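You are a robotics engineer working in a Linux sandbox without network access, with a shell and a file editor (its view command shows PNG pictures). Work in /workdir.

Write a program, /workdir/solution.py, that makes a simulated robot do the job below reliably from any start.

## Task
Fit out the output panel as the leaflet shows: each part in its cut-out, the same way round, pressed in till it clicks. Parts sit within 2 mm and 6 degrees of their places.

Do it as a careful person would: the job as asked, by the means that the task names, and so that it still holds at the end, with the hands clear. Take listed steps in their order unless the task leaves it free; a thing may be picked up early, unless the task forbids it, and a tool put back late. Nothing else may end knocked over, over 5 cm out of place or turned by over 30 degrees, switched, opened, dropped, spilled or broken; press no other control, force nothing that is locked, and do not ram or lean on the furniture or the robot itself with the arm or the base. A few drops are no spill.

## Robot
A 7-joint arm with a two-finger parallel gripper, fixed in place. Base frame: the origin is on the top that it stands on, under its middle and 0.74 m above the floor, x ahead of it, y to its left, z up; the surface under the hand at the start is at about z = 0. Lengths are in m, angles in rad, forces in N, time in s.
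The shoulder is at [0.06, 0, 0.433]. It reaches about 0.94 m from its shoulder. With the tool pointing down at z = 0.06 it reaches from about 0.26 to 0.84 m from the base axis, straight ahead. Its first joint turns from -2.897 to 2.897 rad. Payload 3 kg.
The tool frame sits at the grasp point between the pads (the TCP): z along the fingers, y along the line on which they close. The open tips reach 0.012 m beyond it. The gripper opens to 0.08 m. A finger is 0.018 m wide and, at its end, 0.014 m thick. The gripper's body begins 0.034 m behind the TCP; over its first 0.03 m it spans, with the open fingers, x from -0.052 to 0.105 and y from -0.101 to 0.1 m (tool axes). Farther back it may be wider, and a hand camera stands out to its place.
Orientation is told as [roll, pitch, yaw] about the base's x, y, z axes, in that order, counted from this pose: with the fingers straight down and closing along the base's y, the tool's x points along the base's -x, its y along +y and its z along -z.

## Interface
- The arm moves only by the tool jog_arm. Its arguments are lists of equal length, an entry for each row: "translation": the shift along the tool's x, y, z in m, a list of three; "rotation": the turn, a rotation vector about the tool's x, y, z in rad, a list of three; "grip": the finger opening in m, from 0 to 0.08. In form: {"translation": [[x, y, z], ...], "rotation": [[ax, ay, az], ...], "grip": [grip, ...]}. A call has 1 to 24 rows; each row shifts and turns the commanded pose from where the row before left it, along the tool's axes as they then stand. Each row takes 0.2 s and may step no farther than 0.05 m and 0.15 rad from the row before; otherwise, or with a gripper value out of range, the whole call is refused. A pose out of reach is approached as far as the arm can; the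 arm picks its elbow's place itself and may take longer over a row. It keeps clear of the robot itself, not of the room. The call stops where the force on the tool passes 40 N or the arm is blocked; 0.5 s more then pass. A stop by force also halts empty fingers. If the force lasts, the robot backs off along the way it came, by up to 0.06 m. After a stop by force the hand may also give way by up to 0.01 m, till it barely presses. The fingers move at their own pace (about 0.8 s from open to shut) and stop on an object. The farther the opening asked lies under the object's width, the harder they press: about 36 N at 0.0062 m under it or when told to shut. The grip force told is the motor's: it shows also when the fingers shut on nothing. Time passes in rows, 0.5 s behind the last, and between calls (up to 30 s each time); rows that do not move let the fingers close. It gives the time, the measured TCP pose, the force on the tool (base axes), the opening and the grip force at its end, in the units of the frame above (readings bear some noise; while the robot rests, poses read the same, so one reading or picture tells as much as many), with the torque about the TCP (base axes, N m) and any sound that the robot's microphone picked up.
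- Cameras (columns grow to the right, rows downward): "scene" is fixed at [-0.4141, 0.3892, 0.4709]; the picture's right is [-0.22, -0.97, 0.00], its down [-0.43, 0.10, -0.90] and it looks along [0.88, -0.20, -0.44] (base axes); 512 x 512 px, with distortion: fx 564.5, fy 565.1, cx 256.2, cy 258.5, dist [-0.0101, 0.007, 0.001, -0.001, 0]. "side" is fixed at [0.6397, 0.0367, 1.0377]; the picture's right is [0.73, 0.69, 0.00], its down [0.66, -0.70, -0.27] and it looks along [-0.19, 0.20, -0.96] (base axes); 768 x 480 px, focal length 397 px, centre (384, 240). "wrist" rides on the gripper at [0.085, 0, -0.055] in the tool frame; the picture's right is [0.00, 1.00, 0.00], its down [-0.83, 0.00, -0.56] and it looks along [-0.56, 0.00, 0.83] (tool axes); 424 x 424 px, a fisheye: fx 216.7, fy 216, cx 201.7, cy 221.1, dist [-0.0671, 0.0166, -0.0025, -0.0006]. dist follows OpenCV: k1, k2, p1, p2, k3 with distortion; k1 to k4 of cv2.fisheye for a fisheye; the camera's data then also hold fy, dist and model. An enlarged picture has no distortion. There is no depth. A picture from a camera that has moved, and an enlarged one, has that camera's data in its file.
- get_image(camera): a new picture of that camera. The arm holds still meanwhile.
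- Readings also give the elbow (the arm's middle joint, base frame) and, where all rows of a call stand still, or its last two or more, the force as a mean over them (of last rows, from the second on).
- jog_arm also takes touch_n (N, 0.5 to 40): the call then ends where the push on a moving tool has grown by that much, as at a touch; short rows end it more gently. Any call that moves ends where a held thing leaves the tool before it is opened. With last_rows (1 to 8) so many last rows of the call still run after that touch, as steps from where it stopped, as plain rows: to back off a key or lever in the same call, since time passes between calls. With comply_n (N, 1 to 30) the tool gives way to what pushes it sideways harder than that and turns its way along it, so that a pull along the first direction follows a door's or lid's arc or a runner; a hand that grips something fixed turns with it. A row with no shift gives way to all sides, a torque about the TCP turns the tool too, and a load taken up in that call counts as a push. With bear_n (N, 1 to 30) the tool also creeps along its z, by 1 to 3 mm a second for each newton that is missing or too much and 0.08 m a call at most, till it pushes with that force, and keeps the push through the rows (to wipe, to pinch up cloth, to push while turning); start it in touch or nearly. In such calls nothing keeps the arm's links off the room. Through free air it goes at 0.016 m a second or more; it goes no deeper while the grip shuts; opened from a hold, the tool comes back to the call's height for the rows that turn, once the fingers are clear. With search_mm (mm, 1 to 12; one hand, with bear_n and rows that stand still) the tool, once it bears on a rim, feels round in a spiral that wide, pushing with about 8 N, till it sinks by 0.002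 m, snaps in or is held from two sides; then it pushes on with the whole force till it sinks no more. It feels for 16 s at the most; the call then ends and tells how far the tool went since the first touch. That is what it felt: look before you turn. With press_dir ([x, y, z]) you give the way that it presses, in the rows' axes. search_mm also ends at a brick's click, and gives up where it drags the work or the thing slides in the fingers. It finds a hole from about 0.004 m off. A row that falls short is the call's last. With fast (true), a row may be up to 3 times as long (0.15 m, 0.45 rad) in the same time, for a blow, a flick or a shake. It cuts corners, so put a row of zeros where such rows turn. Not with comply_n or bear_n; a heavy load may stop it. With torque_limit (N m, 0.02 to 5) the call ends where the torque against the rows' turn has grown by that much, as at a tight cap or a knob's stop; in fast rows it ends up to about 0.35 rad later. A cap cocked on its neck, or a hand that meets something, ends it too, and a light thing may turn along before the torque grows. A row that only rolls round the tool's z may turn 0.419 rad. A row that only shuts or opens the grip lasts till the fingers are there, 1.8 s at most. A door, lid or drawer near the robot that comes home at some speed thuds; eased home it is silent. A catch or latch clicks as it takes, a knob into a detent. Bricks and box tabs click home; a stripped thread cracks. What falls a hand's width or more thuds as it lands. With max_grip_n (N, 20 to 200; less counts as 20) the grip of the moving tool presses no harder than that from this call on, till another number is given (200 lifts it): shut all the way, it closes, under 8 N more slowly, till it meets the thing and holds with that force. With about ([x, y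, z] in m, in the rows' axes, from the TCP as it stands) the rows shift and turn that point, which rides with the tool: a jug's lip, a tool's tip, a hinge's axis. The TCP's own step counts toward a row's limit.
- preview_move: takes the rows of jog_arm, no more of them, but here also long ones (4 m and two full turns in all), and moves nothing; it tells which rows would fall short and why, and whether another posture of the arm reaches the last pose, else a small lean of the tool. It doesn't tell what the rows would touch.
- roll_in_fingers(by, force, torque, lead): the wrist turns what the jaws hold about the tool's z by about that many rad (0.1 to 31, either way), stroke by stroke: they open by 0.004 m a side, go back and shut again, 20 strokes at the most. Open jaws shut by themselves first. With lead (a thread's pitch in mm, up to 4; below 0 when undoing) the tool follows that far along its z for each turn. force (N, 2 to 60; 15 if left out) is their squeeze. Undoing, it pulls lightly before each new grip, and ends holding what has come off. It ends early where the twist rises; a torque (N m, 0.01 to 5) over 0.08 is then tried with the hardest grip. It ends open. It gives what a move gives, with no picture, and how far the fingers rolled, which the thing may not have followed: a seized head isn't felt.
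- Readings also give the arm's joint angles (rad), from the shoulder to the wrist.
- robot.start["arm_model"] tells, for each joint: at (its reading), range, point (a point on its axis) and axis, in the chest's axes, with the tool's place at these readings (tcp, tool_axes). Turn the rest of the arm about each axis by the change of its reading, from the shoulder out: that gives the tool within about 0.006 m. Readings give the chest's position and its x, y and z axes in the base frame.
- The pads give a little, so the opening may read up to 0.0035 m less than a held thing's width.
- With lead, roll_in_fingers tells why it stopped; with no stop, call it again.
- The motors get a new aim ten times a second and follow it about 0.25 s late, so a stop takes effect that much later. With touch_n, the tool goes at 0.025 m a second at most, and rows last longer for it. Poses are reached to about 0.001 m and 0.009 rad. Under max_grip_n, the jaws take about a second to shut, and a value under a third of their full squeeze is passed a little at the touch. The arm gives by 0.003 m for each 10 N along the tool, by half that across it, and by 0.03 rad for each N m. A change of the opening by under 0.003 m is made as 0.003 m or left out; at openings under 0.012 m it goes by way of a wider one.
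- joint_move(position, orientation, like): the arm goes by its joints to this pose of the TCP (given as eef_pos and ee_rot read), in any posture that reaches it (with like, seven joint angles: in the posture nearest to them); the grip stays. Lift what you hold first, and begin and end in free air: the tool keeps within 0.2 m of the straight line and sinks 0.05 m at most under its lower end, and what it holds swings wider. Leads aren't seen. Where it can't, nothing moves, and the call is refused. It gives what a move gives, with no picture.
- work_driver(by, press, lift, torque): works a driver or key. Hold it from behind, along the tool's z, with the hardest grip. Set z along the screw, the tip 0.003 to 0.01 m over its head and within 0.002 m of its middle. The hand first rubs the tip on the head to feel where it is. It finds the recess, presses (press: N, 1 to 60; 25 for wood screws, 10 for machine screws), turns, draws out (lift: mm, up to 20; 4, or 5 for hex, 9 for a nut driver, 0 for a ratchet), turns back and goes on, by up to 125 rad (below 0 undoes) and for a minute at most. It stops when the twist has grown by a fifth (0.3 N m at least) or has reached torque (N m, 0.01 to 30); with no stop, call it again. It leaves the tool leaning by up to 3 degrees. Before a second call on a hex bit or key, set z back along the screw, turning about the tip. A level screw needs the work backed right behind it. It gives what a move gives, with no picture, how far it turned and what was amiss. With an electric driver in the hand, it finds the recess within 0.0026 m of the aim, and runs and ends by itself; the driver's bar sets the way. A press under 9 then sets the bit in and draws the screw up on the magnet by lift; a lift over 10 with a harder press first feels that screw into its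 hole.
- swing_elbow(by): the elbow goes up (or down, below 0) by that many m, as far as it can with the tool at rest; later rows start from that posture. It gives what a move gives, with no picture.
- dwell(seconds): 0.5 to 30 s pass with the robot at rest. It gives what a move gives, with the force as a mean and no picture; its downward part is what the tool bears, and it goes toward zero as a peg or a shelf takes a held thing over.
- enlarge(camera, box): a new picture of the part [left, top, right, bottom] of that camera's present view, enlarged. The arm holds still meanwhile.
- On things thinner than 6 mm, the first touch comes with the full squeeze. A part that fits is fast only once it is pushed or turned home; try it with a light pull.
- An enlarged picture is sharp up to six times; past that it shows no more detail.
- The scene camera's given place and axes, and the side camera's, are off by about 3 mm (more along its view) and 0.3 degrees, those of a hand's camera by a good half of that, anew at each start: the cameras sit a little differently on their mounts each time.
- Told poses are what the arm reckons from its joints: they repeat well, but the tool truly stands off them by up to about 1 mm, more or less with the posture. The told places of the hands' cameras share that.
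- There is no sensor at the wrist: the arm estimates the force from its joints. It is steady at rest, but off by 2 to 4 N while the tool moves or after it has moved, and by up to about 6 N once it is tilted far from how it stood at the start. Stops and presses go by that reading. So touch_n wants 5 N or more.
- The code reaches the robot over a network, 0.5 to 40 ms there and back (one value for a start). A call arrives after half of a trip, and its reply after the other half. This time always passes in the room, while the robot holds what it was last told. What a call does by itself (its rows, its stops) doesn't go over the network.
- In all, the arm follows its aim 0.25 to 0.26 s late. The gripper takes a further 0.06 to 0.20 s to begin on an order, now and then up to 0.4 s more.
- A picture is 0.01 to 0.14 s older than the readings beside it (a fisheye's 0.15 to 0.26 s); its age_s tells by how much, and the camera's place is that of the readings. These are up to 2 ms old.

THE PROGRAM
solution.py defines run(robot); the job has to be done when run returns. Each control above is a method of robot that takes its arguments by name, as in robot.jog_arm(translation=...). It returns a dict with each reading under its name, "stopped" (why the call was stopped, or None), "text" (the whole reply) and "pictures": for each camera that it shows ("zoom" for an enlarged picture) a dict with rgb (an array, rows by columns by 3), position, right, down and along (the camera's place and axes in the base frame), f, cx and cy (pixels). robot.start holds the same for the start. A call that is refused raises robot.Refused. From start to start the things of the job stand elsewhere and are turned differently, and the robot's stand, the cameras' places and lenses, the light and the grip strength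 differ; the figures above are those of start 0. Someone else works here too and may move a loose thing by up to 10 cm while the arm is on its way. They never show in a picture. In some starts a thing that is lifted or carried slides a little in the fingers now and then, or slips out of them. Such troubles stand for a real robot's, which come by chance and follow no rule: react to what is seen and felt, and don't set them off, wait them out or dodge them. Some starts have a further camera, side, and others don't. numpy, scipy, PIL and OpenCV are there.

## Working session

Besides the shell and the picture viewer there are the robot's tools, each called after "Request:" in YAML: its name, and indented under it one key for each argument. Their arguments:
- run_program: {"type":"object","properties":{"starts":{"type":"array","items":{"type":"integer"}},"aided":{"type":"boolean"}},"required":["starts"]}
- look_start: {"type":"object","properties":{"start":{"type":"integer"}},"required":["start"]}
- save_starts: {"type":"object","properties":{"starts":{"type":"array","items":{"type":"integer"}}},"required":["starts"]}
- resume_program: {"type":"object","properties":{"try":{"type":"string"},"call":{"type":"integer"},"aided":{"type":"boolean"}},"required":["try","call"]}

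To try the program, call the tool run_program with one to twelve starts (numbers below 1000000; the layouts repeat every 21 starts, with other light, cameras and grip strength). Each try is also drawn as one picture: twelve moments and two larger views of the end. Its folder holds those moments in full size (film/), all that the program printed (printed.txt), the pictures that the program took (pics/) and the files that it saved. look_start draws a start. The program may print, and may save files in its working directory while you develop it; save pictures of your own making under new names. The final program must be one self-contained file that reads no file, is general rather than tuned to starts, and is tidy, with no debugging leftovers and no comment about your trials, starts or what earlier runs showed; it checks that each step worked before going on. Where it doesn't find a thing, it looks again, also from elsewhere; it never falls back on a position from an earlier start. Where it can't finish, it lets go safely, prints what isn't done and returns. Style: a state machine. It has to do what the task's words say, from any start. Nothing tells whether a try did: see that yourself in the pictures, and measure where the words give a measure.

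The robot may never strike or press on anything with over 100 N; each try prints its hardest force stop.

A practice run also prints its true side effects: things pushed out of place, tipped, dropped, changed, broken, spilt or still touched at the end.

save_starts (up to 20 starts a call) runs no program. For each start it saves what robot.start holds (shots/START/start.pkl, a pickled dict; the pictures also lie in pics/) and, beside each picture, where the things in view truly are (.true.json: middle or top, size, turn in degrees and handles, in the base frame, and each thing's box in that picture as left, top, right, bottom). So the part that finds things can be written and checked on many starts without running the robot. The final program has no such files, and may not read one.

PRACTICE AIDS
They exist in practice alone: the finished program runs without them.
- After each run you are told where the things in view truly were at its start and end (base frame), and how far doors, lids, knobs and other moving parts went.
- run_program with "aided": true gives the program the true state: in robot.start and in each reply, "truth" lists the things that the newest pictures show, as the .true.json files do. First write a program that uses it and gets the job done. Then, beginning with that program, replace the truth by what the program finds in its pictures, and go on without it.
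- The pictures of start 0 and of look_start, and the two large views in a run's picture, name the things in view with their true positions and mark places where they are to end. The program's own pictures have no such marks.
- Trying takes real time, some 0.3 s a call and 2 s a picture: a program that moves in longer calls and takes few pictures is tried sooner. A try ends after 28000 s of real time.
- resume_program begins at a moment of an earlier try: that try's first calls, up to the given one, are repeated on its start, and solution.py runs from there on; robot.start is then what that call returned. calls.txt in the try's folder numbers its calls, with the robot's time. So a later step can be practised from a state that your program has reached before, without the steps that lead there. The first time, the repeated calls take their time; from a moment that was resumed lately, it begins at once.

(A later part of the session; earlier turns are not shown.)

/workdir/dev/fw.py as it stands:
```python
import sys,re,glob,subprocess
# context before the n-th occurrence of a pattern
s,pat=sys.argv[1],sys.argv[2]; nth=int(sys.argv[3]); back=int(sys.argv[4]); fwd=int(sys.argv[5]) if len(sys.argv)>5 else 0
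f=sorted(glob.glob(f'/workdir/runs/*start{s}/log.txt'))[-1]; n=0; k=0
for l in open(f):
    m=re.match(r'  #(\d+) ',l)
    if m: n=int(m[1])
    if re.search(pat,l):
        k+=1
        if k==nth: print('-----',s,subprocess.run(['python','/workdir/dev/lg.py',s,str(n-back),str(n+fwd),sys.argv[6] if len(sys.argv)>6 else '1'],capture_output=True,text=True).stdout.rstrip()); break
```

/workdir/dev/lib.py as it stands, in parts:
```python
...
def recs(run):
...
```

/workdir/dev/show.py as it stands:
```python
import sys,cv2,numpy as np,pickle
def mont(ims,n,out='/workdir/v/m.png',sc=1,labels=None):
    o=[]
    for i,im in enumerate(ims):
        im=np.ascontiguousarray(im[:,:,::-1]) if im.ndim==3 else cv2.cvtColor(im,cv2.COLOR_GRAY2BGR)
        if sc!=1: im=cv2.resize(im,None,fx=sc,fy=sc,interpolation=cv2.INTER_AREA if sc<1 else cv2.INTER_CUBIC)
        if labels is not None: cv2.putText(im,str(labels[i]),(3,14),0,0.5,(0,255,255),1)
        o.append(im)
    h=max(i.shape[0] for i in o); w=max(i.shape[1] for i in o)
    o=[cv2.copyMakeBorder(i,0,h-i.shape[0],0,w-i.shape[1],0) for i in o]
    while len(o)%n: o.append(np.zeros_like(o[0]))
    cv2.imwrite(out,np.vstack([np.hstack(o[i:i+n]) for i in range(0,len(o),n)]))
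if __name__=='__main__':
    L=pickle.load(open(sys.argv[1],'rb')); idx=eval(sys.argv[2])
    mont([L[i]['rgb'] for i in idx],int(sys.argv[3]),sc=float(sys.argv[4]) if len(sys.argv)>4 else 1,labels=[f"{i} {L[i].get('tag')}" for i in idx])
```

Request:
run_program:
  starts: [95,96,97,98,99,100,101,102,103,104,105,106]

```text
start 95: the program ran to its end; ended at 760 s after 637 calls; force stops 0; side effects: none; picture: runs/023_start95/film.png
truly, at the start (base frame, m): mains outlet middle [0.237, 0.282, 0.028], turned 92.0 degrees; mains outlet middle [0.21, 0.174, 0.028], turned 80.0 degrees; volt meter middle [0.64, 0.405, 0.027], turned -39.0 degrees; charging module middle [0.57, 0.227, 0.024], turned -11.0 degrees; rocker switch middle [0.63, 0.143, 0.015], turned -93.0 degrees; reset breaker middle [0.561, 0.279, 0.024], turned -164.0 degrees; pilot lamp middle [0.712, 0.172, 0.021], turned -170.0 degrees; output panel middle [0.405, 0.29, 0.042], turned 0.0 degrees; output panel pallet middle [0.405, 0.29, 0.023], turned 0.0 degrees
truly, at the end (base frame, m): mains outlet middle [0.373, 0.288, 0.038], turned 0.0 degrees; mains outlet middle [0.315, 0.288, 0.038], turned 0.0 degrees; volt meter middle [0.441, 0.311, 0.039], turned 0.0 degrees; charging module middle [0.441, 0.263, 0.037], turned 0.0 degrees; rocker switch middle [0.503, 0.309, 0.041], turned 0.0 degrees; reset breaker middle [0.485, 0.262, 0.04], turned -125.0 degrees; pilot lamp middle [0.514, 0.262, 0.041], turned -159.0 degrees; output panel middle [0.405, 0.29, 0.042], turned 0.0 degrees; output panel pallet middle [0.405, 0.29, 0.023], turned 0.0 degrees; panel leaflet middle [0.355, 0.54, 0.133], turned 0.0 degrees
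Fitted: mains outlet
Fitted: mains outlet
Fitted: volt meter
Fitted: charging module
Fitted: rocker switch
Fitted: pilot lamp
Fitted: reset breaker
All parts are fitted.
outT0 outF0 outF0 metF1 modT84 slid(0,-1,15|0.8) modF0 swiT85 swiF0 lamT80 slid(-3,1,8|0.9) slid(3,-2,3|0.9) lamF1 breT85 breT84 breF2 real=713

start 96: the program ran to its end; ended at 962 s after 771 calls; force stops 0; side effects: none; picture: runs/023_start96/film.png
truly, at the start (base frame, m): mains outlet middle [0.019, 0.326, 0.028], turned 3.0 degrees; mains outlet middle [0.171, 0.157, 0.024], turned -38.0 degrees; volt meter middle [0.694, 0.362, 0.027], turned -96.0 degrees; charging module middle [0.705, 0.272, 0.019], turned 157.0 degrees; rocker switch middle [0.621, 0.147, 0.014], turned -111.0 degrees; reset breaker middle [0.512, 0.263, 0.024], turned -178.0 degrees; pilot lamp middle [0.63, 0.42, 0.015], turned -19.0 degrees; output panel middle [0.355, 0.29, 0.042], turned 0.0 degrees
truly, at the end (base frame, m): mains outlet middle [0.265, 0.288, 0.038], turned 0.0 degrees; mains outlet middle [0.323, 0.288, 0.038], turned 0.0 degrees; volt meter middle [0.391, 0.312, 0.039], turned 0.0 degrees; charging module middle [0.391, 0.264, 0.037], turned 180.0 degrees; rocker switch middle [0.453, 0.31, 0.041], turned 0.0 degrees; reset breaker middle [0.435, 0.263, 0.04], turned -99.0 degrees; pilot lamp middle [0.464, 0.263, 0.041], turned -95.0 degrees; output panel middle [0.355, 0.29, 0.042], turned 0.0 degrees; output panel pallet middle [0.355, 0.29, 0.023], turned 0.0 degrees; panel leaflet middle [0.337, 0.562, 0.133], turned 4.0 degrees
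Fitted: mains outlet
Fitted: mains outlet
Fitted: volt meter
Fitted: charging module
Fitted: rocker switch
Fitted: pilot lamp
Fitted: reset breaker
All parts are fitted.
outF0 outT25 outF0 metF1 modT94 modT83 modF0 swiT170 swiT85 LOSE@inspect swiT84 swiF0 lamT50 lamF2 breT84 slid(1,-4,2|0.2) LOSE@carry_over breT84 breF0 real=850

start 97: the program ran to its end; ended at 820 s after 674 calls; force stops 0; side effects: none; picture: runs/023_start97/film.png
truly, at the start (base frame, m): mains outlet middle [0.302, -0.086, 0.028], turned 27.0 degrees; mains outlet middle [0.123, -0.189, 0.028], turned -113.0 degrees; volt meter middle [0.143, -0.57, 0.027], turned -97.0 degrees; charging module middle [0.206, -0.757, 0.015], turned -180.0 degrees; rocker switch middle [0.346, -0.76, 0.02], turned -90.0 degrees; reset breaker middle [0.079, -0.675, 0.01], turned 178.0 degrees; pilot lamp middle [0.112, -0.698, 0.015], turned -16.0 degrees; panel leaflet middle [0.494, -0.415, 0.133], turned -85.0 degrees; output panel middle [0.24, -0.405, 0.042], turned -90.0 degrees; output panel pallet middle [0.24, -0.405, 0.023], turned -90.0 degrees
truly, at the end (base frame, m): mains outlet middle [0.238, -0.315, 0.038], turned -90.0 degrees; mains outlet middle [0.238, -0.373, 0.038], turned -90.0 degrees; volt meter middle [0.262, -0.441, 0.039], turned -90.0 degrees; charging module middle [0.214, -0.44, 0.037], turned 91.0 degrees; rocker switch middle [0.26, -0.502, 0.041], turned -90.0 degrees; reset breaker middle [0.213, -0.485, 0.04], turned 14.0 degrees; pilot lamp middle [0.213, -0.514, 0.041], turned -136.0 degrees; output panel middle [0.24, -0.405, 0.042], turned -90.0 degrees; output panel pallet middle [0.24, -0.405, 0.023], turned -90.0 degrees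; panel leaflet middle [0.494, -0.415, 0.133], turned -85.0 degrees
Fitted: mains outlet
Fitted: mains outlet
Fitted: volt meter
Fitted: charging module
Fitted: rocker switch
Fitted: pilot lamp
Fitted: reset breaker
All parts are fitted.
outF0 slid(1,5,1|1.0) outT0 outF0 metF1 modT48 modF1 slid(-0,2,1|0.9) swiT65 WITHDRAW swiT82 swiT85 swiF0 lamT85 lamT85 lamF0 breT84 slid(-4,3,2|0.9) breF2 real=736

start 98: the program ran to its end; ended at 756 s after 632 calls; force stops 0; side effects: none; picture: runs/023_start98/film.png
truly, at the start (base frame, m): mains outlet middle [0.233, 0.338, 0.021], turned 22.0 degrees; mains outlet middle [0.306, 0.071, 0.028], turned 77.0 degrees; volt meter middle [0.73, 0.245, 0.027], turned 0.0 degrees; charging module middle [0.747, 0.072, 0.023], turned -2.0 degrees; rocker switch middle [0.768, 0.329, 0.017], turned 88.0 degrees; reset breaker middle [0.805, 0.079, 0.024], turned -55.0 degrees; pilot lamp middle [0.874, 0.195, 0.008], turned -177.0 degrees; panel leaflet middle [0.522, 0.432, 0.133], turned 0.0 degrees; output panel middle [0.505, 0.19, 0.042], turned 0.0 degrees; output panel pallet middle [0.505, 0.19, 0.023], turned 0.0 degrees
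truly, at the end (base frame, m): mains outlet middle [0.473, 0.187, 0.038], turned 0.0 degrees; mains outlet middle [0.415, 0.187, 0.038], turned 0.0 degrees; volt meter middle [0.541, 0.211, 0.039], turned 0.0 degrees; charging module middle [0.541, 0.163, 0.037], turned 180.0 degrees; rocker switch middle [0.603, 0.209, 0.041], turned 0.0 degrees; reset breaker middle [0.585, 0.162, 0.04], turned -132.0 degrees; pilot lamp middle [0.614, 0.162, 0.041], turned 98.0 degrees; output panel middle [0.505, 0.189, 0.042], turned 0.0 degrees; output panel pallet middle [0.505, 0.19, 0.023], turned 0.0 degrees; panel leaflet middle [0.522, 0.432, 0.133], turned 0.0 degrees
Fitted: mains outlet
Fitted: mains outlet
Fitted: volt meter
Fitted: charging module
Fitted: rocker switch
Fitted: pilot lamp
Fitted: reset breaker
All parts are fitted.
outF0 outT82 slid(2,-1,11|0.8) outF0 metF1 modT90 modF3 swiF0 lamT86 lamT86 lamF2 breT84 breF1 real=704

start 99: the program ran to its end; ended at 800 s after 671 calls; force stops 0; side effects: none; picture: runs/023_start99/film.png
truly, at the start (base frame, m): mains outlet middle [0.155, 0.335, 0.028], turned 0.0 degrees; mains outlet middle [0.191, 0.44, 0.021], turned -113.0 degrees; volt meter middle [0.63, 0.345, 0.027], turned 0.0 degrees; charging module middle [0.768, 0.271, 0.015], turned 66.0 degrees; rocker switch middle [0.678, 0.178, 0.026], turned 179.0 degrees; reset breaker middle [0.638, 0.395, 0.024], turned -97.0 degrees; pilot lamp middle [0.576, 0.126, 0.008], turned -82.0 degrees
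truly, at the end (base frame, m): mains outlet middle [0.315, 0.288, 0.038], turned 0.0 degrees; mains outlet middle [0.373, 0.288, 0.038], turned 0.0 degrees; volt meter middle [0.441, 0.312, 0.039], turned 0.0 degrees; charging module middle [0.44, 0.264, 0.037], turned 180.0 degrees; rocker switch middle [0.503, 0.31, 0.041], turned 0.0 degrees; reset breaker middle [0.485, 0.263, 0.04], turned -115.0 degrees; pilot lamp middle [0.514, 0.263, 0.041], turned -80.0 degrees; output panel middle [0.405, 0.29, 0.042], turned 0.0 degrees; output panel pallet middle [0.405, 0.29, 0.023], turned 0.0 degrees; panel leaflet middle [0.453, 0.563, 0.133], turned -2.0 degrees
Fitted: mains outlet
Fitted: mains outlet
Fitted: volt meter
Fitted: charging module
Fitted: rocker switch
Fitted: pilot lamp
Fitted: reset breaker
All parts are fitted.
outF0 outT82 slid(0,-0,11|0.7) outF0 metF1 modT180 modT84 slid(-1,4,2|1.0) modF0 swiT85 slid(-2,3,4|0.8) swiF0 lamT85 slid(0,-0,12|1.0) lamF1 breT85 slid(-3,1,21|0.9) breT84 breF1 real=741

start 100: the program ran to its end; ended at 385 s after 490 calls; force stops 0; side effects: none; picture: runs/023_start100/film.png
truly, at the start (base frame, m): mains outlet middle [0.299, 0.199, 0.028], turned -106.0 degrees; mains outlet middle [0.247, -0.006, 0.028], turned 60.0 degrees; volt meter middle [0.619, -0.202, 0.027], turned -45.0 degrees; charging module middle [0.551, -0.417, 0.015], turned -58.0 degrees; rocker switch middle [0.687, -0.337, 0.017], turned -69.0 degrees; reset breaker middle [0.681, -0.192, 0.024], turned -145.0 degrees; pilot lamp middle [0.484, -0.251, 0.022], turned -171.0 degrees; output panel middle [0.421, -0.081, 0.042], turned -45.0 degrees; panel leaflet middle [0.628, 0.072, 0.133], turned -49.0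 degrees; output panel pallet middle [0.421, -0.081, 0.023], turned -45.0 degrees
truly, at the end (base frame, m): mains outlet middle [0.299, 0.199, 0.028], turned -106.0 degrees; mains outlet middle [0.247, -0.006, 0.028], turned 60.0 degrees; volt meter middle [0.619, -0.202, 0.027], turned -45.0 degrees; charging module middle [0.551, -0.417, 0.015], turned -58.0 degrees; rocker switch middle [0.687, -0.337, 0.017], turned -69.0 degrees; reset breaker middle [0.681, -0.192, 0.024], turned -145.0 degrees; pilot lamp middle [0.484, -0.251, 0.022], turned -171.0 degrees; output panel middle [0.421, -0.081, 0.042], turned -45.0 degrees; output panel pallet middle [0.421, -0.081, 0.023], turned -45.0 degrees; panel leaflet middle [0.628, 0.072, 0.133], turned -49.0 degrees
Cannot go on: too many tries at the mains outlet
Not fitted: mains outlet, mains outlet, volt meter, charging module, rocker switch, pilot lamp, reset breaker
outF0 outF0 outF0 outF0 outF0 outF0 outF0 outF0 outF0 outF0 outF0 outF0 outF0 outF0 LET_GO real=308

start 101: the program ran to its end; ended at 973 s after 791 calls; force stops 0; side effects: none; picture: runs/023_start101/film.png
truly, at the start (base frame, m): mains outlet middle [0.055, 0.335, 0.028], turned 0.0 degrees; mains outlet middle [0.073, 0.408, 0.028], turned -157.0 degrees; volt meter middle [0.675, 0.337, 0.014], turned -116.0 degrees; charging module middle [0.59, 0.435, 0.015], turned -169.0 degrees; rocker switch middle [0.646, 0.158, 0.019], turned -62.0 degrees; reset breaker middle [0.569, 0.159, 0.016], turned -6.0 degrees; pilot lamp middle [0.665, 0.276, 0.008], turned -133.0 degrees; output panel middle [0.305, 0.29, 0.042], turned 0.0 degrees; output panel pallet middle [0.305, 0.29, 0.023], turned 0.0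 degrees
truly, at the end (base frame, m): mains outlet middle [0.215, 0.288, 0.038], turned 0.0 degrees; mains outlet middle [0.273, 0.288, 0.038], turned 0.0 degrees; volt meter middle [0.341, 0.312, 0.039], turned 0.0 degrees; charging module middle [0.341, 0.264, 0.037], turned 0.0 degrees; rocker switch middle [0.403, 0.31, 0.041], turned 0.0 degrees; reset breaker middle [0.385, 0.263, 0.04], turned -113.0 degrees; pilot lamp middle [0.414, 0.263, 0.041], turned 137.0 degrees; output panel middle [0.305, 0.29, 0.042], turned 0.0 degrees; output panel pallet middle [0.305, 0.29, 0.023], turned 0.0 degrees; panel leaflet middle [0.262, 0.568, 0.133], turned -3.0 degrees
Fitted: mains outlet
Fitted: mains outlet
Fitted: volt meter
Fitted: charging module
Fitted: rocker switch
Fitted: pilot lamp
Fitted: reset breaker
All parts are fitted.
outF0 outF0 metT83 metF1 modT180 modT84 modF0 swiT39 swiF0 swiT12 swiF0 lamT87 slid(-0,0,8|1.0) lamF1 breT127 breT84 breF0 real=880

start 102: the program ran to its end; ended at 953 s after 748 calls; force stops 0; side effects: none; picture: runs/023_start102/film.png
truly, at the start (base frame, m): mains outlet middle [0.332, 0.098, 0.028], turned 85.0 degrees; mains outlet middle [0.17, 0.217, 0.028], turned -143.0 degrees; volt meter middle [0.856, 0.034, 0.024], turned -20.0 degrees; charging module middle [0.869, 0.208, 0.015], turned 116.0 degrees; rocker switch middle [0.795, 0.195, 0.031], turned 0.0 degrees; reset breaker middle [0.759, 0.244, 0.024], turned -105.0 degrees; pilot lamp middle [0.839, 0.106, 0.022], turned 141.0 degrees; panel leaflet middle [0.536, 0.381, 0.133], turned 0.0 degrees; output panel middle [0.505, 0.14, 0.042], turned 0.0 degrees; output panel pallet middle [0.505, 0.14, 0.023], turned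 0.0 degrees
truly, at the end (base frame, m): mains outlet middle [0.473, 0.138, 0.038], turned 0.0 degrees; mains outlet middle [0.415, 0.138, 0.038], turned 0.0 degrees; volt meter middle [0.541, 0.162, 0.039], turned 0.0 degrees; charging module middle [0.54, 0.114, 0.037], turned 0.0 degrees; rocker switch middle [0.603, 0.159, 0.041], turned 0.0 degrees; reset breaker middle [0.585, 0.112, 0.04], turned -128.0 degrees; pilot lamp middle [0.614, 0.112, 0.041], turned -63.0 degrees; output panel middle [0.505, 0.14, 0.042], turned 0.0 degrees; output panel pallet middle [0.505, 0.14, 0.023], turned 0.0 degrees; panel leaflet middle [0.536, 0.381, 0.133], turned 0.0 degrees
Fitted: mains outlet
Fitted: mains outlet
Fitted: volt meter
Fitted: charging module
Fitted: rocker switch
Fitted: pilot lamp
Fitted: reset breaker
All parts are fitted.
outF0 outF0 metT32 metF0 modT180 slid(2,4,2|0.9) modT180 modT84 modF0 swiF1 lamT84 WITHDRAW lamT130 lamT86 slid(-1,0,8|0.8) lamF1 breT84 breT85 slid(-5,3,0|0.9) breF1 real=879

start 103: the program ran to its end; ended at 852 s after 704 calls; force stops 0; side effects: none; picture: runs/023_start103/film.png
truly, at the start (base frame, m): mains outlet middle [0.223, 0.257, 0.028], turned 150.0 degrees; mains outlet middle [0.188, 0.171, 0.028], turned -59.0 degrees; volt meter middle [0.773, 0.258, 0.014], turned -74.0 degrees; charging module middle [0.666, 0.174, 0.023], turned -173.0 degrees; rocker switch middle [0.731, 0.427, 0.017], turned 87.0 degrees; reset breaker middle [0.758, 0.35, 0.01], turned -29.0 degrees; pilot lamp middle [0.565, 0.158, 0.008], turned 82.0 degrees; output panel middle [0.405, 0.29, 0.042], turned 0.0 degrees; output panel pallet middle [0.405, 0.29, 0.023], turned 0.0 degrees; panel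 leaflet middle [0.407, 0.566, 0.133], turned -3.0 degrees
truly, at the end (base frame, m): mains outlet middle [0.373, 0.287, 0.038], turned 0.0 degrees; mains outlet middle [0.315, 0.287, 0.038], turned 0.0 degrees; volt meter middle [0.441, 0.311, 0.039], turned 0.0 degrees; charging module middle [0.441, 0.263, 0.037], turned 0.0 degrees; rocker switch middle [0.503, 0.309, 0.041], turned 0.0 degrees; reset breaker middle [0.485, 0.262, 0.04], turned 179.0 degrees; pilot lamp middle [0.514, 0.262, 0.041], turned -47.0 degrees; output panel middle [0.405, 0.289, 0.042], turned 0.0 degrees; output panel pallet middle [0.405, 0.29, 0.023], turned 0.0 degrees; panel leaflet middle [0.407, 0.566, 0.133], turned -3.0 degrees
Fitted: mains outlet
Fitted: mains outlet
Fitted: volt meter
Fitted: charging module
Fitted: rocker switch
Fitted: pilot lamp
Fitted: reset breaker
All parts are fitted.
outT0 outF0 outF0 metT83 metT83 metF1 modT81 modF1 swiF1 lamT86 slid(0,-0,15|0.9) lamT85 lamF2 breT84 slid(-2,2,2|0.9) breT84 breF1 real=777

start 104: the program ran to its end; ended at 697 s after 609 calls; force stops 0; side effects: none; picture: runs/023_start104/film.png
truly, at the start (base frame, m): mains outlet middle [0.11, 0.401, 0.028], turned -128.0 degrees; mains outlet middle [0.213, 0.191, 0.028], turned -62.0 degrees; volt meter middle [0.566, 0.193, 0.027], turned -42.0 degrees; charging module middle [0.628, 0.404, 0.024], turned 9.0 degrees; rocker switch middle [0.571, 0.283, 0.026], turned -180.0 degrees; reset breaker middle [0.687, 0.42, 0.017], turned -27.0 degrees; pilot lamp middle [0.789, 0.187, 0.008], turned 164.0 degrees; panel leaflet middle [0.381, 0.558, 0.133], turned -2.0 degrees; output panel middle [0.405, 0.29, 0.042], turned 0.0 degrees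; output panel pallet middle [0.405, 0.29, 0.023], turned 0.0 degrees
truly, at the end (base frame, m): mains outlet middle [0.315, 0.288, 0.038], turned 0.0 degrees; mains outlet middle [0.373, 0.288, 0.038], turned 0.0 degrees; volt meter middle [0.441, 0.312, 0.039], turned 0.0 degrees; charging module middle [0.441, 0.264, 0.037], turned 180.0 degrees; rocker switch middle [0.503, 0.31, 0.041], turned 0.0 degrees; reset breaker middle [0.485, 0.263, 0.04], turned -106.0 degrees; pilot lamp middle [0.514, 0.263, 0.041], turned -120.0 degrees; output panel middle [0.405, 0.29, 0.042], turned 0.0 degrees; output panel pallet middle [0.405, 0.29, 0.023], turned 0.0 degrees; panel leaflet middle [0.381, 0.558, 0.133], turned -2.0 degrees
Fitted: mains outlet
Fitted: mains outlet
Fitted: volt meter
Fitted: charging module
Fitted: rocker switch
Fitted: pilot lamp
Fitted: reset breaker
All parts are fitted.
outF0 outT0 outF0 metF1 modT81 slid(-2,4,3|0.9) modF0 swiT85 swiF0 slid(-0,2,1|0.8) lamT85 slid(0,-0,19|0.8) lamF1 breT54 slid(-2,1,3|0.9) breF1 real=652

start 105: the program ran to its end; ended at 830 s after 673 calls; force stops 0; side effects: none; picture: runs/023_start105/film.png
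truly, at the start (base frame, m): mains outlet middle [0.049, 0.336, 0.023], turned 165.0 degrees; mains outlet middle [0.272, 0.14, 0.021], turned 101.0 degrees; volt meter middle [0.773, 0.179, 0.014], turned 67.0 degrees; charging module middle [0.639, 0.173, 0.024], turned -24.0 degrees; rocker switch middle [0.695, 0.345, 0.031], turned 0.0 degrees; reset breaker middle [0.623, 0.422, 0.017], turned 23.0 degrees; pilot lamp middle [0.732, 0.392, 0.022], turned 16.0 degrees; output panel middle [0.405, 0.29, 0.042], turned 0.0 degrees; panel leaflet middle [0.362, 0.571, 0.133], turned -2.0 degrees; output panel pallet middle [0.405, 0.29, 0.023], turned 0.0 degrees
truly, at the end (base frame, m): mains outlet middle [0.315, 0.288, 0.038], turned 0.0 degrees; mains outlet middle [0.373, 0.288, 0.038], turned 0.0 degrees; volt meter middle [0.441, 0.312, 0.039], turned 0.0 degrees; charging module middle [0.441, 0.264, 0.037], turned -180.0 degrees; rocker switch middle [0.503, 0.31, 0.041], turned 0.0 degrees; reset breaker middle [0.485, 0.263, 0.04], turned -101.0 degrees; pilot lamp middle [0.514, 0.263, 0.041], turned 176.0 degrees; output panel middle [0.405, 0.29, 0.042], turned 0.0 degrees; output panel pallet middle [0.405, 0.29, 0.023], turned 0.0 degrees; panel leaflet middle [0.362, 0.571, 0.133], turned -2.0 degrees
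Fitted: mains outlet
Fitted: mains outlet
Fitted: volt meter
Fitted: charging module
Fitted: rocker switch
Fitted: pilot lamp
Fitted: reset breaker
All parts are fitted.
outT39 outF0 outT82 outF0 metT82 metT83 metF1 modT90 modF0 swiF0 lamT85 slid(-3,3,15|1.0) lamF2 breT54 breF1 real=773

start 106: the program ran to its end; ended at 729 s after 630 calls; force stops 0; side effects: none; picture: runs/023_start106/film.png
truly, at the start (base frame, m): mains outlet middle [0.25, 0.319, 0.025], turned 55.0 degrees; mains outlet middle [0.167, 0.274, 0.028], turned 178.0 degrees; volt meter middle [0.752, 0.072, 0.027], turned 106.0 degrees; charging module middle [0.637, 0.031, 0.01], turned 172.0 degrees; rocker switch middle [0.711, 0.334, 0.017], turned 97.0 degrees; reset breaker middle [0.834, 0.058, 0.017], turned -158.0 degrees; pilot lamp middle [0.788, 0.348, 0.008], turned 82.0 degrees; output panel middle [0.505, 0.19, 0.042], turned 0.0 degrees; output panel pallet middle [0.505, 0.19, 0.023], turned 0.0 degrees; panel leaflet middle [0.515, 0.459, 0.133], turned 0.0 degrees
truly, at the end (base frame, m): mains outlet middle [0.473, 0.188, 0.038], turned 0.0 degrees; mains outlet middle [0.415, 0.188, 0.038], turned 0.0 degrees; volt meter middle [0.541, 0.212, 0.039], turned 0.0 degrees; charging module middle [0.541, 0.164, 0.037], turned 0.0 degrees; rocker switch middle [0.603, 0.209, 0.041], turned 0.0 degrees; reset breaker middle [0.585, 0.162, 0.04], turned -64.0 degrees; pilot lamp middle [0.614, 0.162, 0.041], turned 153.0 degrees; output panel middle [0.505, 0.19, 0.042], turned 0.0 degrees; output panel pallet middle [0.505, 0.19, 0.023], turned 0.0 degrees; panel leaflet middle [0.515, 0.459, 0.133], turned 0.0 degrees
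Fitted: mains outlet
Fitted: mains outlet
Fitted: volt meter
Fitted: charging module
Fitted: rocker switch
Fitted: pilot lamp
Fitted: reset breaker
All parts are fitted.
outF0 outT30 outF0 metF1 modT84 modF0 swiF0 lamT86 lamT86 lamF1 breT54 breF1 real=687
```

```bash
cd /workdir && python dev/lg.py 100 0 175 1 | cut -c1-200; python dev/fw.py 101 'move T39' 1 0 100 1 | cut -c1-200
```

```text
== rise #0
== locate_pallet #1
     panel n=1 free=110001 d=[-2.12 -1.48 0. -0. 0. -1.04] sup=0.88
== locate_leaflet #3
     panel n=4 free=110001 d=[ 1.74 1.79 -0.58 0.28 -0. 0.84] sup=0.55
== measure_panel #11
== search #27
     found 12 views ['outlet(-175.5,-70.1,28.3 t1)', 'outlet(-283.4,111.8,28.5 t1)'] left [] 10.3s
== search #45
     found 12 views ['module(329.3,-145.4,14.3 t179)', 'switch(369.1,7.7,15.7 t0)', 'breaker(262.5,105.7,22.6 t84)', 'lamp(164.5,-75.0,19.2 t90)', 'meter(224.9,54.8,28.3 t1)'] left [] 26.9s
== inspect #64 outlet(-175.5,-70.1,28.3 t1)
     found 3 views ['outlet(-175.7,-70.1,28.1 t0)'] left [] 0.6s
     move F0 w=46 open=58 at=[-0. -0. 29.] tw=0 tilt 8->8 lean 0 to [-90.  -2.  37.] cost 1.2+2.3 lane=[-0. -0.  1.]
  #76 joint_move REFUSED it found no way there; nothing moved {'position': [0.24672869666171848, -0.006667231707298632, 0.1031083186972539], 'orientation': [0.0006683545191513152, 0.14308104919249498,
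  #77 joint_move REFUSED it found no way there; nothing moved {'position': [0.25513190636795713, -0.012895344107439033, 0.11494483172379216], 'orientation': [-0.047808299321355004, 0.128294963872972, 
  #79 joint_move REFUSED it found no way there; nothing moved {'position': [0.25513190636795713, -0.012895344107439033, 0.11494483172379216], 'orientation': [-0.047808299321355004, 0.128294963872972, 
  #81 joint_move REFUSED it found no way there; nothing moved {'position': [0.25513190636795713, -0.012895344107439033, 0.11494483172379216], 'orientation': [-0.047808299321355004, 0.128294963872972, 
  #83 joint_move REFUSED it found no way there; nothing moved {'position': [0.25513190636795713, -0.012895344107439033, 0.11494483172379216], 'orientation': [-0.047808299321355004, 0.128294963872972, 
  #85 joint_move REFUSED it found no way there; nothing moved {'position': [0.24672869666171848, -0.006667231707298632, 0.1031083186972539], 'orientation': [0.0006683545191513152, 0.14308104919249498,
  #87 joint_move REFUSED it found no way there; nothing moved {'position': [0.24672869666171848, -0.006667231707298632, 0.1031083186972539], 'orientation': [0.0006683545191513152, 0.14308104919249498,
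  #88 joint_move REFUSED it found no way there; nothing moved {'position': [0.2464107205126133, -0.008536244884258914, 0.10892776848483027], 'orientation': [-0.0001226860382218531, 0.13224316272985526
  #89 joint_move REFUSED it found no way there; nothing moved {'position': [0.24610199149523232, -0.008647449690912551, 0.11286745380985913], 'orientation': [-0.0005198675853145818, 0.1309875662954049
  #91 joint_move REFUSED it found no way there; nothing moved {'position': [0.24672869666171848, -0.006667231707298632, 0.1031083186972539], 'orientation': [0.0006683545191513152, 0.14308104919249498,
  #93 joint_move REFUSED it found no way there; nothing moved {'position': [0.24672869666171848, -0.006667231707298632, 0.1031083186972539], 'orientation': [0.0006683545191513152, 0.14308104919249498,
  #95 joint_move REFUSED it found no way there; nothing moved {'position': [0.24672869666171848, -0.006667231707298632, 0.1031083186972539], 'orientation': [0.0006683545191513152, 0.14308104919249498,
  #97 joint_move REFUSED it found no way there; nothing moved {'position': [0.24672869666171848, -0.006667231707298632, 0.1031083186972539], 'orientation': [0.0006683545191513152, 0.14308104919249498,
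  #98 joint_move REFUSED it found no way there; nothing moved {'position': [0.24805131459257349, -0.008269642630391663, 0.1052353435702423], 'orientation': [0.003806837134537999, 0.1306937649499127, -
== inspect #98 outlet(-175.7,-70.1,28.1 t0)
     found 3 views ['outlet(-175.6,-70.2,28.1 t0)'] left [] 0.6s
     move F0 w=46 open=58 at=[-0. -0. 29.] tw=0 tilt 8->8 lean 0 to [-90.  -2.  37.] cost 5.2+2.3 lane=[-0. -0.  1.]
  #109 joint_move REFUSED it found no way there; nothing moved {'position': [0.24674315257141177, -0.006747479285317687, 0.10312113835837042], 'orientation': [0.00028226764290156803, 0.140482996577729
  #110 joint_move REFUSED it found no way there; nothing moved {'position': [0.2542477056538589, -0.012719418117934062, 0.11429712757680216], 'orientation': [-0.04636272185356412, 0.12919215717860832,
  #112 joint_move REFUSED it found no way there; nothing moved {'position': [0.2542477056538589, -0.012719418117934062, 0.11429712757680216], 'orientation': [-0.04636272185356412, 0.12919215717860832,
  #114 joint_move REFUSED it found no way there; nothing moved {'position': [0.2542477056538589, -0.012719418117934062, 0.11429712757680216], 'orientation': [-0.04636272185356412, 0.12919215717860832,
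  #116 joint_move REFUSED it found no way there; nothing moved {'position': [0.24674315257141177, -0.006747479285317687, 0.10312113835837042], 'orientation': [0.00028226764290156803, 0.140482996577729
  #118 joint_move REFUSED it found no way there; nothing moved {'position': [0.24674315257141177, -0.006747479285317687, 0.10312113835837042], 'orientation': [0.00028226764290156803, 0.140482996577729
  #119 joint_move REFUSED it found no way there; nothing moved {'position': [0.2551739357867477, -0.014841217419992295, 0.11426028202384539], 'orientation': [-0.01075123445212181, 0.08685611306712238,
  #120 joint_move REFUSED it found no way there; nothing moved {'position': [0.2566021653955112, -0.016393410181462592, 0.12050294318360902], 'orientation': [-0.02283006318484901, 0.07952963508014688,
  #122 joint_move REFUSED it found no way there; nothing moved {'position': [0.24674315257141177, -0.006747479285317687, 0.10312113835837042], 'orientation': [0.00028226764290156803, 0.140482996577729
  #124 joint_move REFUSED it found no way there; nothing moved {'position': [0.24674315257141177, -0.006747479285317687, 0.10312113835837042], 'orientation': [0.00028226764290156803, 0.140482996577729
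  #126 joint_move REFUSED it found no way there; nothing moved {'position': [0.24674315257141177, -0.006747479285317687, 0.10312113835837042], 'orientation': [0.00028226764290156803, 0.140482996577729
  #127 joint_move REFUSED it found no way there; nothing moved {'position': [0.2524979943334567, -0.011557668108986216, 0.1097418828417896], 'orientation': [0.004583687372462952, 0.10572018962509744, 
== inspect #127 outlet(-175.6,-70.2,28.1 t0)
     found 3 views ['outlet(-175.7,-70.0,28.3 t0)'] left [] 0.5s
     move F0 w=46 open=58 at=[-0. -0. 29.] tw=0 tilt 8->8 lean 0 to [-90.  -2.  37.] cost 9.2+2.3 lane=[-0. -0.  1.]
  #138 joint_move REFUSED it found no way there; nothing moved {'position': [0.24679392243434745, -0.006635622762773824, 0.1033419588767541], 'orientation': [0.0013004935415824592, 0.14164304000722505
  #139 joint_move REFUSED it found no way there; nothing moved {'position': [0.25520699427431365, -0.012474160784741187, 0.11469596294973308], 'orientation': [-0.04870602566701633, 0.128405693408836, 
  #141 joint_move REFUSED it found no way there; nothing moved {'position': [0.25520699427431365, -0.012474160784741187, 0.11469596294973308], 'orientation': [-0.04870602566701633, 0.128405693408836, 
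  #143 joint_move REFUSED it found no way there; nothing moved {'position': [0.25520699427431365, -0.012474160784741187, 0.11469596294973308], 'orientation': [-0.04870602566701633, 0.128405693408836, 
  #145 joint_move REFUSED it found no way there; nothing moved {'position': [0.24679392243434745, -0.006635622762773824, 0.1033419588767541], 'orientation': [0.0013004935415824592, 0.14164304000722505
  #147 joint_move REFUSED it found no way there; nothing moved {'position': [0.24679392243434745, -0.006635622762773824, 0.1033419588767541], 'orientation': [0.0013004935415824592, 0.14164304000722505
  #148 joint_move REFUSED it found no way there; nothing moved {'position': [0.2560567260131953, -0.014800387740193613, 0.11456559530179536], 'orientation': [-0.011462935601993018, 0.08594657866095323
  #149 joint_move REFUSED it found no way there; nothing moved {'position': [0.25788318728724, -0.016294156621409844, 0.12080284278681538], 'orientation': [-0.024390780148221713, 0.07768914261261561, 
  #151 joint_move REFUSED it found no way there; nothing moved {'position': [0.24679392243434745, -0.006635622762773824, 0.1033419588767541], 'orientation': [0.0013004935415824592, 0.14164304000722505
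  #153 joint_move REFUSED it found no way there; nothing moved {'position': [0.24679392243434745, -0.006635622762773824, 0.1033419588767541], 'orientation': [0.0013004935415824592, 0.14164304000722505
  #155 joint_move REFUSED it found no way there; nothing moved {'position': [0.24679392243434745, -0.006635622762773824, 0.1033419588767541], 'orientation': [0.0013004935415824592, 0.14164304000722505
  #156 joint_move REFUSED it found no way there; nothing moved {'position': [0.2513713379332217, -0.00920654568647726, 0.10956448628013096], 'orientation': [0.005375935222172307, 0.11448431190038, -0.
== inspect #156 outlet(-175.7,-70.0,28.3 t0)
     found 3 views ['outlet(-176.0,-70.1,28.1 t0)'] left [] 0.5s
     move F0 w=46 open=58 at=[-0. -0. 29.] tw=0 tilt 8->8 lean 0 to [-90.  -2.  37.] cost 13.2+2.3 lane=[-0. -0.  1.]
  #167 joint_move REFUSED it found no way there; nothing moved {'position': [0.246464345473863, -0.006555318704196247, 0.10314500087782225], 'orientation': [0.0016389523252021698, 0.14211313542461812,
  #168 joint_move REFUSED it found no way there; nothing moved {'position': [0.2545002805570125, -0.012350967604753293, 0.11456832868220262], 'orientation': [-0.04723653452354516, 0.12946441187575086,
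  #170 joint_move REFUSED it found no way there; nothing moved {'position': [0.2545002805570125, -0.012350967604753293, 0.11456832868220262], 'orientation': [-0.04723653452354516, 0.12946441187575086,
  #172 joint_move REFUSED it found no way there; nothing moved {'position': [0.2545002805570125, -0.012350967604753293, 0.11456832868220262], 'orientation': [-0.04723653452354516, 0.12946441187575086,
  #174 joint_move REFUSED it found no way there; nothing moved {'position': [0.246464345473863, -0.006555318704196247, 0.10314500087782225], 'orientation': [0.0016389523252021698, 0.14211313542461812,
----- 101 
     found 3 views ['switch(340.5,-131.9,18.1 t39)'] left [] 0.4s
     move T39 w=32 open=44 at=[ 0. -0. 26.] tw=0 tilt 29->10 lean 0 to [ 180. -200.    0.] cost 0.1+0.7 lane=[0. 0. 1.]
     part n=1 free=110000 d=[ 0.63 -0.18 0.35 0. 0. 0. ] sup=0.74 still_there True 747/1097
     part n=1 free=110000 d=[ 0. -0.13 0. 0. 0. 0. ] sup=0.75
     part n=2 free=111000 d=[-0.08 -0.08 0.07 0. 0. 0. ] sup=0.74 still_there True 869/1080
   #404 jog  F=[-1.8, 1.1, 0.9] op=0.0312  
== carry_over #405 switch(341.1,-132.4,18.0 t39)
     phand [-0.11 -0.63 -0.07 0.14 1.25 0. ] sup=0.80
     phand [ 0.09 0.24 0.02 -0.38 -0.51 -0.29] sup=0.78
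== set_down #410 switch(180.2,-199.5,76.3 t1)
   #412 jog T5 F=[-1.6, -0.5, 0.4] op=0.0312 TOUCH r10   False err=[ 0.57 0.56 2.41 -0.07 0.12 0.22]
== inspect #414 switch(180.5,-199.4,15.9 t0)
     found 3 views ['switch(180.7,-199.3,16.0 t0)'] left [] 0.4s
     move F0 w=26 open=38 at=[ 0.  0. 28.] tw=0 tilt 0->0 lean 0 to [98. 20. 37.] cost 0.0+1.7 lane=[-0.  0.  1.]
     part n=1 free=110000 d=[ 0.62 -0.35 -0. -0. 0. 0. ] sup=0.79 still_there True 720/964
     part n=1 free=110000 d=[ 0.06 0.05 -0. -0. 0. 0. ] sup=0.77
     part n=2 free=111000 d=[-0.46 0.02 0.47 -0. -0. 0. ] sup=0.80 still_there True 698/916
   #432 jog  F=[-2.2, -0.3, 1.8] op=0.0251  
== carry_over #433 switch(181.1,-199.5,15.5 t0)
     phand [-0.05 -0.15 -0.47 -0.83 -0.21 0.11] sup=0.80
     phand [-0.08 -0.22 0.37 -0.04 -0.13 -0.15] sup=0.86
== line_up #438 switch(99.0,19.6,112.7 t1)
     panel n=1 free=111001 d=[ 0.14 -0.46 0.27 0. -0. 0.05] sup=0.99
     panel n=1 free=111001 d=[ 0.13 -0.46 -2.23 0. -0. 0.06] sup=0.99
     panel n=1 free=111001 d=[ 0.14 -0.46 2.77 0. -0. 0.05] sup=0.99
     phand [ 0.68 0.04 -0.72 -0.03 0.54 -0.12] sup=0.83
     panel n=1 free=111001 d=[ 0.16 -0.1 0.17 -0. 0. 0.07] sup=0.98
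== insert #443 switch(98.2,19.2,67.4 t1)
== press #447 switch(98.2,19.2,67.4 t1)  False err=[ 0.81 1.39 4.81 -0.04 0.17 0.15]  False err=[ 1.15 1.56 5.71 -0.15 0.17 0.15]  False err=[ 1.39 1.78 6.81 -0.04 0.17 0.15]  False err=[ 1.64 1.9 7.8
     part n=1 free=110001 d=[-0.7 0.75 0. 0. -0. 1.46] sup=0.44
     part n=1 free=110001 d=[ 0.72 0.69 0. -0. 0. -0.87] sup=0.34
     part n=1 free=110001 d=[ 0.46 -0.09 -0. 0. -0. 0.79] sup=0.34
     part n=1 free=110001 d=[-0.26 -0.68 -0. -0. 0. -0.18] sup=0.36
     part n=1 free=111111 d=[-0.75 -0.15 1.07 2.53 1.03 -0.55] sup=0.39
     part n=1 free=111111 d=[ 0.73 0.12 -0.14 2.08 3.9 0.22] sup=0.42 sits_right rocker switch True
== press #466 switch(98.0,20.0,40.5 t0)  False err=[ 2.3 1.83 5.6 -0.03 0. 0.09]  False err=[ 1.34 2.24 6.6 -0.04 0.12 0.2 ]  False err=[ 2.31 1.64 7.6 -0.04 0.12 0.09]  False err=[2.67 3.17 8.7 0.08 
     part n=1 free=110001 d=[ 0.03 1.09 0. -0. 0. -1.5 ] sup=0.41
     part n=1 free=110001 d=[ 0.29 0.95 0. -0. 0.01 -3.75] sup=0.32
     part n=1 free=110001 d=[ 1.1 0.62 -0. -0. 0. -1.87] sup=0.32
     part n=1 free=110001 d=[-0.01 0.15 0. -0. 0. -2.11] sup=0.36
     part n=1 free=111111 d=[-0.14 0.81 0.73 -3.19 1.34 -3.25] sup=0.39
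     part n=1 free=111111 d=[ 1.16 1.24 -0.87 -5.34 2.33 -4.06] sup=0.41 sits_right rocker switch True
== press #486 switch(98.0,20.0,40.5 t0)
     part n=1 free=110001 d=[ 0.21 0.77 0. -0.01 0.01 -4.8 ] sup=0.37
     part n=1 free=110001 d=[ 0.44 1.12 0. -0.01 0.01 -4.34] sup=0.36
     part n=1 free=110001 d=[ 1.07 0.61 -0. -0. 0. -2.96] sup=0.30
     part n=1 free=110001 d=[-0.22 0.07 0. -0. 0. -2.81] sup=0.36
     part n=1 free=111111 d=[-1.65 0.71 3.44 -3. 2.28 -3.62] sup=0.36
     part n=1 free=111111 d=[-0.24 0.85 2.45 -4.23 5.4 -3.53] sup=0.41 sits_right rocker switch True
== press #492 switch(98.0,20.0,40.5 t0)
```

```bash
cd /workdir && python dev/lg.py 101 441 470 2 | cut -c1-150 | grep -v "part n=1"; python dev/lg.py 101 486 560 1 | cut -c1-170 | grep -v "part n=1" | head -40
```

```text
     phand [ 0.68 0.04 -0.72 -0.03 0.54 -0.12] sup=0.83
     panel n=1 free=111001 d=[ 0.16 -0.1 0.17 -0. 0. 0.07] sup=0.98
== insert #443 switch(98.2,19.2,67.4 t1)
   #444 jog  F=[-0.1, 0.4, 0.9] op=0.0251   [0.4029, 0.3106, 0.0779]  True err=[-0.12 0.36 -0.37 0. -0.02 -0.15]
   #445 jog T12 F=[-5.4, -2.9, 7.3] op=0.0251   [0.4037, 0.3106, 0.067]  True err=[ 0.68 0.36 2.23 0. -0.14 -0.04]
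   #446 jog  F=[-2.5, -1.3, 0.8] op=0.0331   [0.4039, 0.3107, 0.0669]
   #447 jog  F=[-1.4, 0.3, -1.7] op=0.0331   [0.4031, 0.3103, 0.0869]  True err=[ 0.08 0.06 0.13 0. -0.14 -0.04]
== press #447 switch(98.2,19.2,67.4 t1)
   #448 jog  F=[-1.3, 0.3, -1.6] op=0.0217   [0.4032, 0.3104, 0.0869]
   #449 jog  F=[-0.7, 0.1, 0.2] op=0.0217   [0.4033, 0.3104, 0.0867]  True err=[-0.23 0.43 -0.2 -0.03 0.06 0.15]
   #450 jog T8 F=[-1.2, -0.1, 4.0] op=0.0217   [0.4037, 0.3108, 0.0824]  True err=[ 0.17 0.83 0.71 -0.03 0.06 0.15]
   #451 jog  F=[-1.6, -0.5, 7.4] op=0.022   [0.4038, 0.3107, 0.0821]  True err=[ 0.27 0.73 1.91 -0.03 0.06 0.15]
   #452 jog  F=[-3.1, -2.0, 12.9] op=0.022   [0.404, 0.3107, 0.082]  True err=[ 0.55 0.94 3.81 -0.15 0.17 0.15]
   #453 jog  F=[-1.8, -0.2, 15.0] op=0.022   [0.4039, 0.3107, 0.0819]  False err=[ 0.81 1.39 4.81 -0.04 0.17 0.15]
   #454 jog  F=[-2.7, -1.2, 17.7] op=0.022   [0.4041, 0.3107, 0.0817]  False err=[ 1.15 1.56 5.71 -0.15 0.17 0.15]
   #455 jog  F=[-1.7, 0.0, 19.5] op=0.022   [0.404, 0.3106, 0.0817]  False err=[ 1.39 1.78 6.81 -0.04 0.17 0.15]
   #456 jog  F=[-2.1, -0.5, 21.9] op=0.022   [0.4041, 0.3106, 0.0816]  False err=[ 1.64 1.9 7.81 -0.04 0.17 0.15]
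   #457 jog  F=[-2.8, -1.2, 24.6] op=0.022   [0.4041, 0.3106, 0.0815]  False err=[ 1.89 2.08 8.81 -0.15 0.17 0.15]
   #458 jog  F=[-2.0, -0.1, 26.6] op=0.022   [0.4041, 0.3105, 0.0815]  False err=[ 2.24 2.28 9.91 -0.04 0.17 0.15]
   #459 jog  F=[-2.4, -0.5, 29.0] op=0.022   [0.4041, 0.3104, 0.0814]  False err=[ 2.47 2.27 10.91 -0.04 0.17 0.15]
   #460 jog  F=[-3.0, -1.3, 31.4] op=0.022   [0.4042, 0.3104, 0.0813]  False err=[ 2.86 2.4 11.91 -0.04 0.17 0.15]
   #461 jog  F=[-2.1, -3.5, 34.3] op=0.022   [0.4041, 0.3103, 0.0813]  False err=[ 3.17 2.55 13.01 -0.09 0.23 0.09]
   #462 jog  F=[-2.4, -0.6, 35.9] op=0.022   [0.4041, 0.3102, 0.0812]  False err=[ 3.42 3. 14.01 -0.04 0.17 0.15]
   #463 jog  F=[-1.6, -3.0, 38.4] op=0.022   [0.4041, 0.3101, 0.081]  False err=[ 3.71 2.98 14.91 -0.15 0.17 0.03]
   #464 jog  F=[-0.6, 1.6, -1.3] op=0.0217   [0.4004, 0.3071, 0.1078]  True err=[ 0.01 -0.02 0.34 -0.03 0.12 0.03]
== verify #464 switch(98.2,19.2,67.4 t1)
== press #466 switch(98.0,20.0,40.5 t0)
   #467 jog  F=[-0.7, 1.6, -1.3] op=0.0217   [0.4005, 0.3073, 0.1078]
   #468 jog  F=[-1.4, 0.6, -1.6] op=0.0217   [0.4039, 0.3108, 0.1076]  True err=[ 0.37 0.83 -0.2 -0.03 0.06 0.15]
   #469 jog T8 F=[0.0, 1.3, 0.4] op=0.0217   [0.404, 0.3107, 0.0855]  True err=[ 0.47 0.73 0.5 -0.03 0.06 0.15]
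   #470 jog  F=[-0.1, 1.3, -1.0] op=0.0217   [0.4039, 0.3108, 0.0845]  True err=[ 0.37 0.83 1. -0.03 0.06 0.15]

== press #486 switch(98.0,20.0,40.5 t0)
== press #492 switch(98.0,20.0,40.5 t0)
== inspect #498 switch(98.0,20.0,69.6 t0)
     found 3 views ['switch(96.0,18.5,56.7 t12)'] left [] 0.4s
     move T12 w=32 open=44 at=[ 0.  0. 30.] tw=0 tilt 12->0 lean 0 to [ 180. -200.    0.] cost 0.1+0.7 lane=[ 0.  -0.1  1. ]
     part n=2 free=111000 d=[-0.42 0.01 0.36 -0. 0. 0. ] sup=0.79 still_there True 341/715
   #516 jog  F=[-1.7, 0.5, 4.0] op=0.0308  
== carry_over #517 switch(95.6,19.2,56.2 t12)
     phand [ 0.22 -0.77 -0.05 0.08 1.2 0.58] sup=0.79
     phand [ 0.34 0.23 0.08 -0.2 -0. -0.18] sup=0.78
== set_down #522 switch(179.4,-200.6,75.8 t1)
   #524 jog T5 F=[-2.1, 0.7, 0.1] op=0.0308 TOUCH r10   False err=[ 0.35 0.07 1.89 0.03 -0.06 0.02]
== inspect #526 switch(180.4,-199.9,15.4 t0)
     found 3 views ['switch(180.5,-199.2,16.0 t0)'] left [] 0.4s
     move F0 w=32 open=44 at=[ 0.  0. 28.] tw=0 tilt 0->0 lean 0 to [98. 20. 37.] cost 0.0+2.1 lane=[-0. -0.  1.]
     part n=2 free=111000 d=[-0.37 -0.04 0.55 -0. -0. 0. ] sup=0.80 still_there True 903/1085
   #544 jog  F=[-2.8, 0.2, 1.9] op=0.0308  
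== carry_over #545 switch(180.5,-198.7,15.5 t0)
     phand [ 0.15 -0.25 -0.21 -0.38 0.33 -0.36] sup=0.83
     phand [-0.26 0.1 0.14 -0.18 -0.74 -0.25] sup=0.82
== line_up #550 switch(98.1,19.8,112.8 t1)
     panel n=1 free=111001 d=[-0.21 -0.56 0.63 -0. -0. 0.03] sup=0.99
     panel n=1 free=111001 d=[-0.21 -0.55 -1.87 -0. -0. 0.03] sup=0.99
     panel n=1 free=111001 d=[-0.21 -0.57 3.13 -0. -0. 0.03] sup=0.99
     phand [ 0.32 -0.08 -0.15 -0. 0.37 0.05] sup=0.83
     panel n=1 free=111001 d=[ 0.48 -0.07 0.11 0. -0. -0.09] sup=0.99
== insert #555 switch(97.5,19.5,66.7 t0)
== press #559 switch(97.5,19.5,66.7 t0)
```

```bash
cd /workdir/dev && python - <<'EOF'
from lib import *
ims=[];lab=[]
for r in recs(101):
    if 440<r['n']<530 and r['tag'] in('sits_right','find_in_hand','interpret','still_there'):
        for v in (r['views'][-2:] if r['tag']=='interpret' else r['views'][-1:] if 'views' in r else [r['view']]):
            ims.append(cv2.resize((255*(v.rgb/255.)**0.7).astype(np.uint8),(320,320),interpolation=cv2.INTER_AREA)); lab.append(f"{r['n']} {r['tag']}")
mont(ims[:8],4,labels=lab)
EOF
```

```text
(no output)
```

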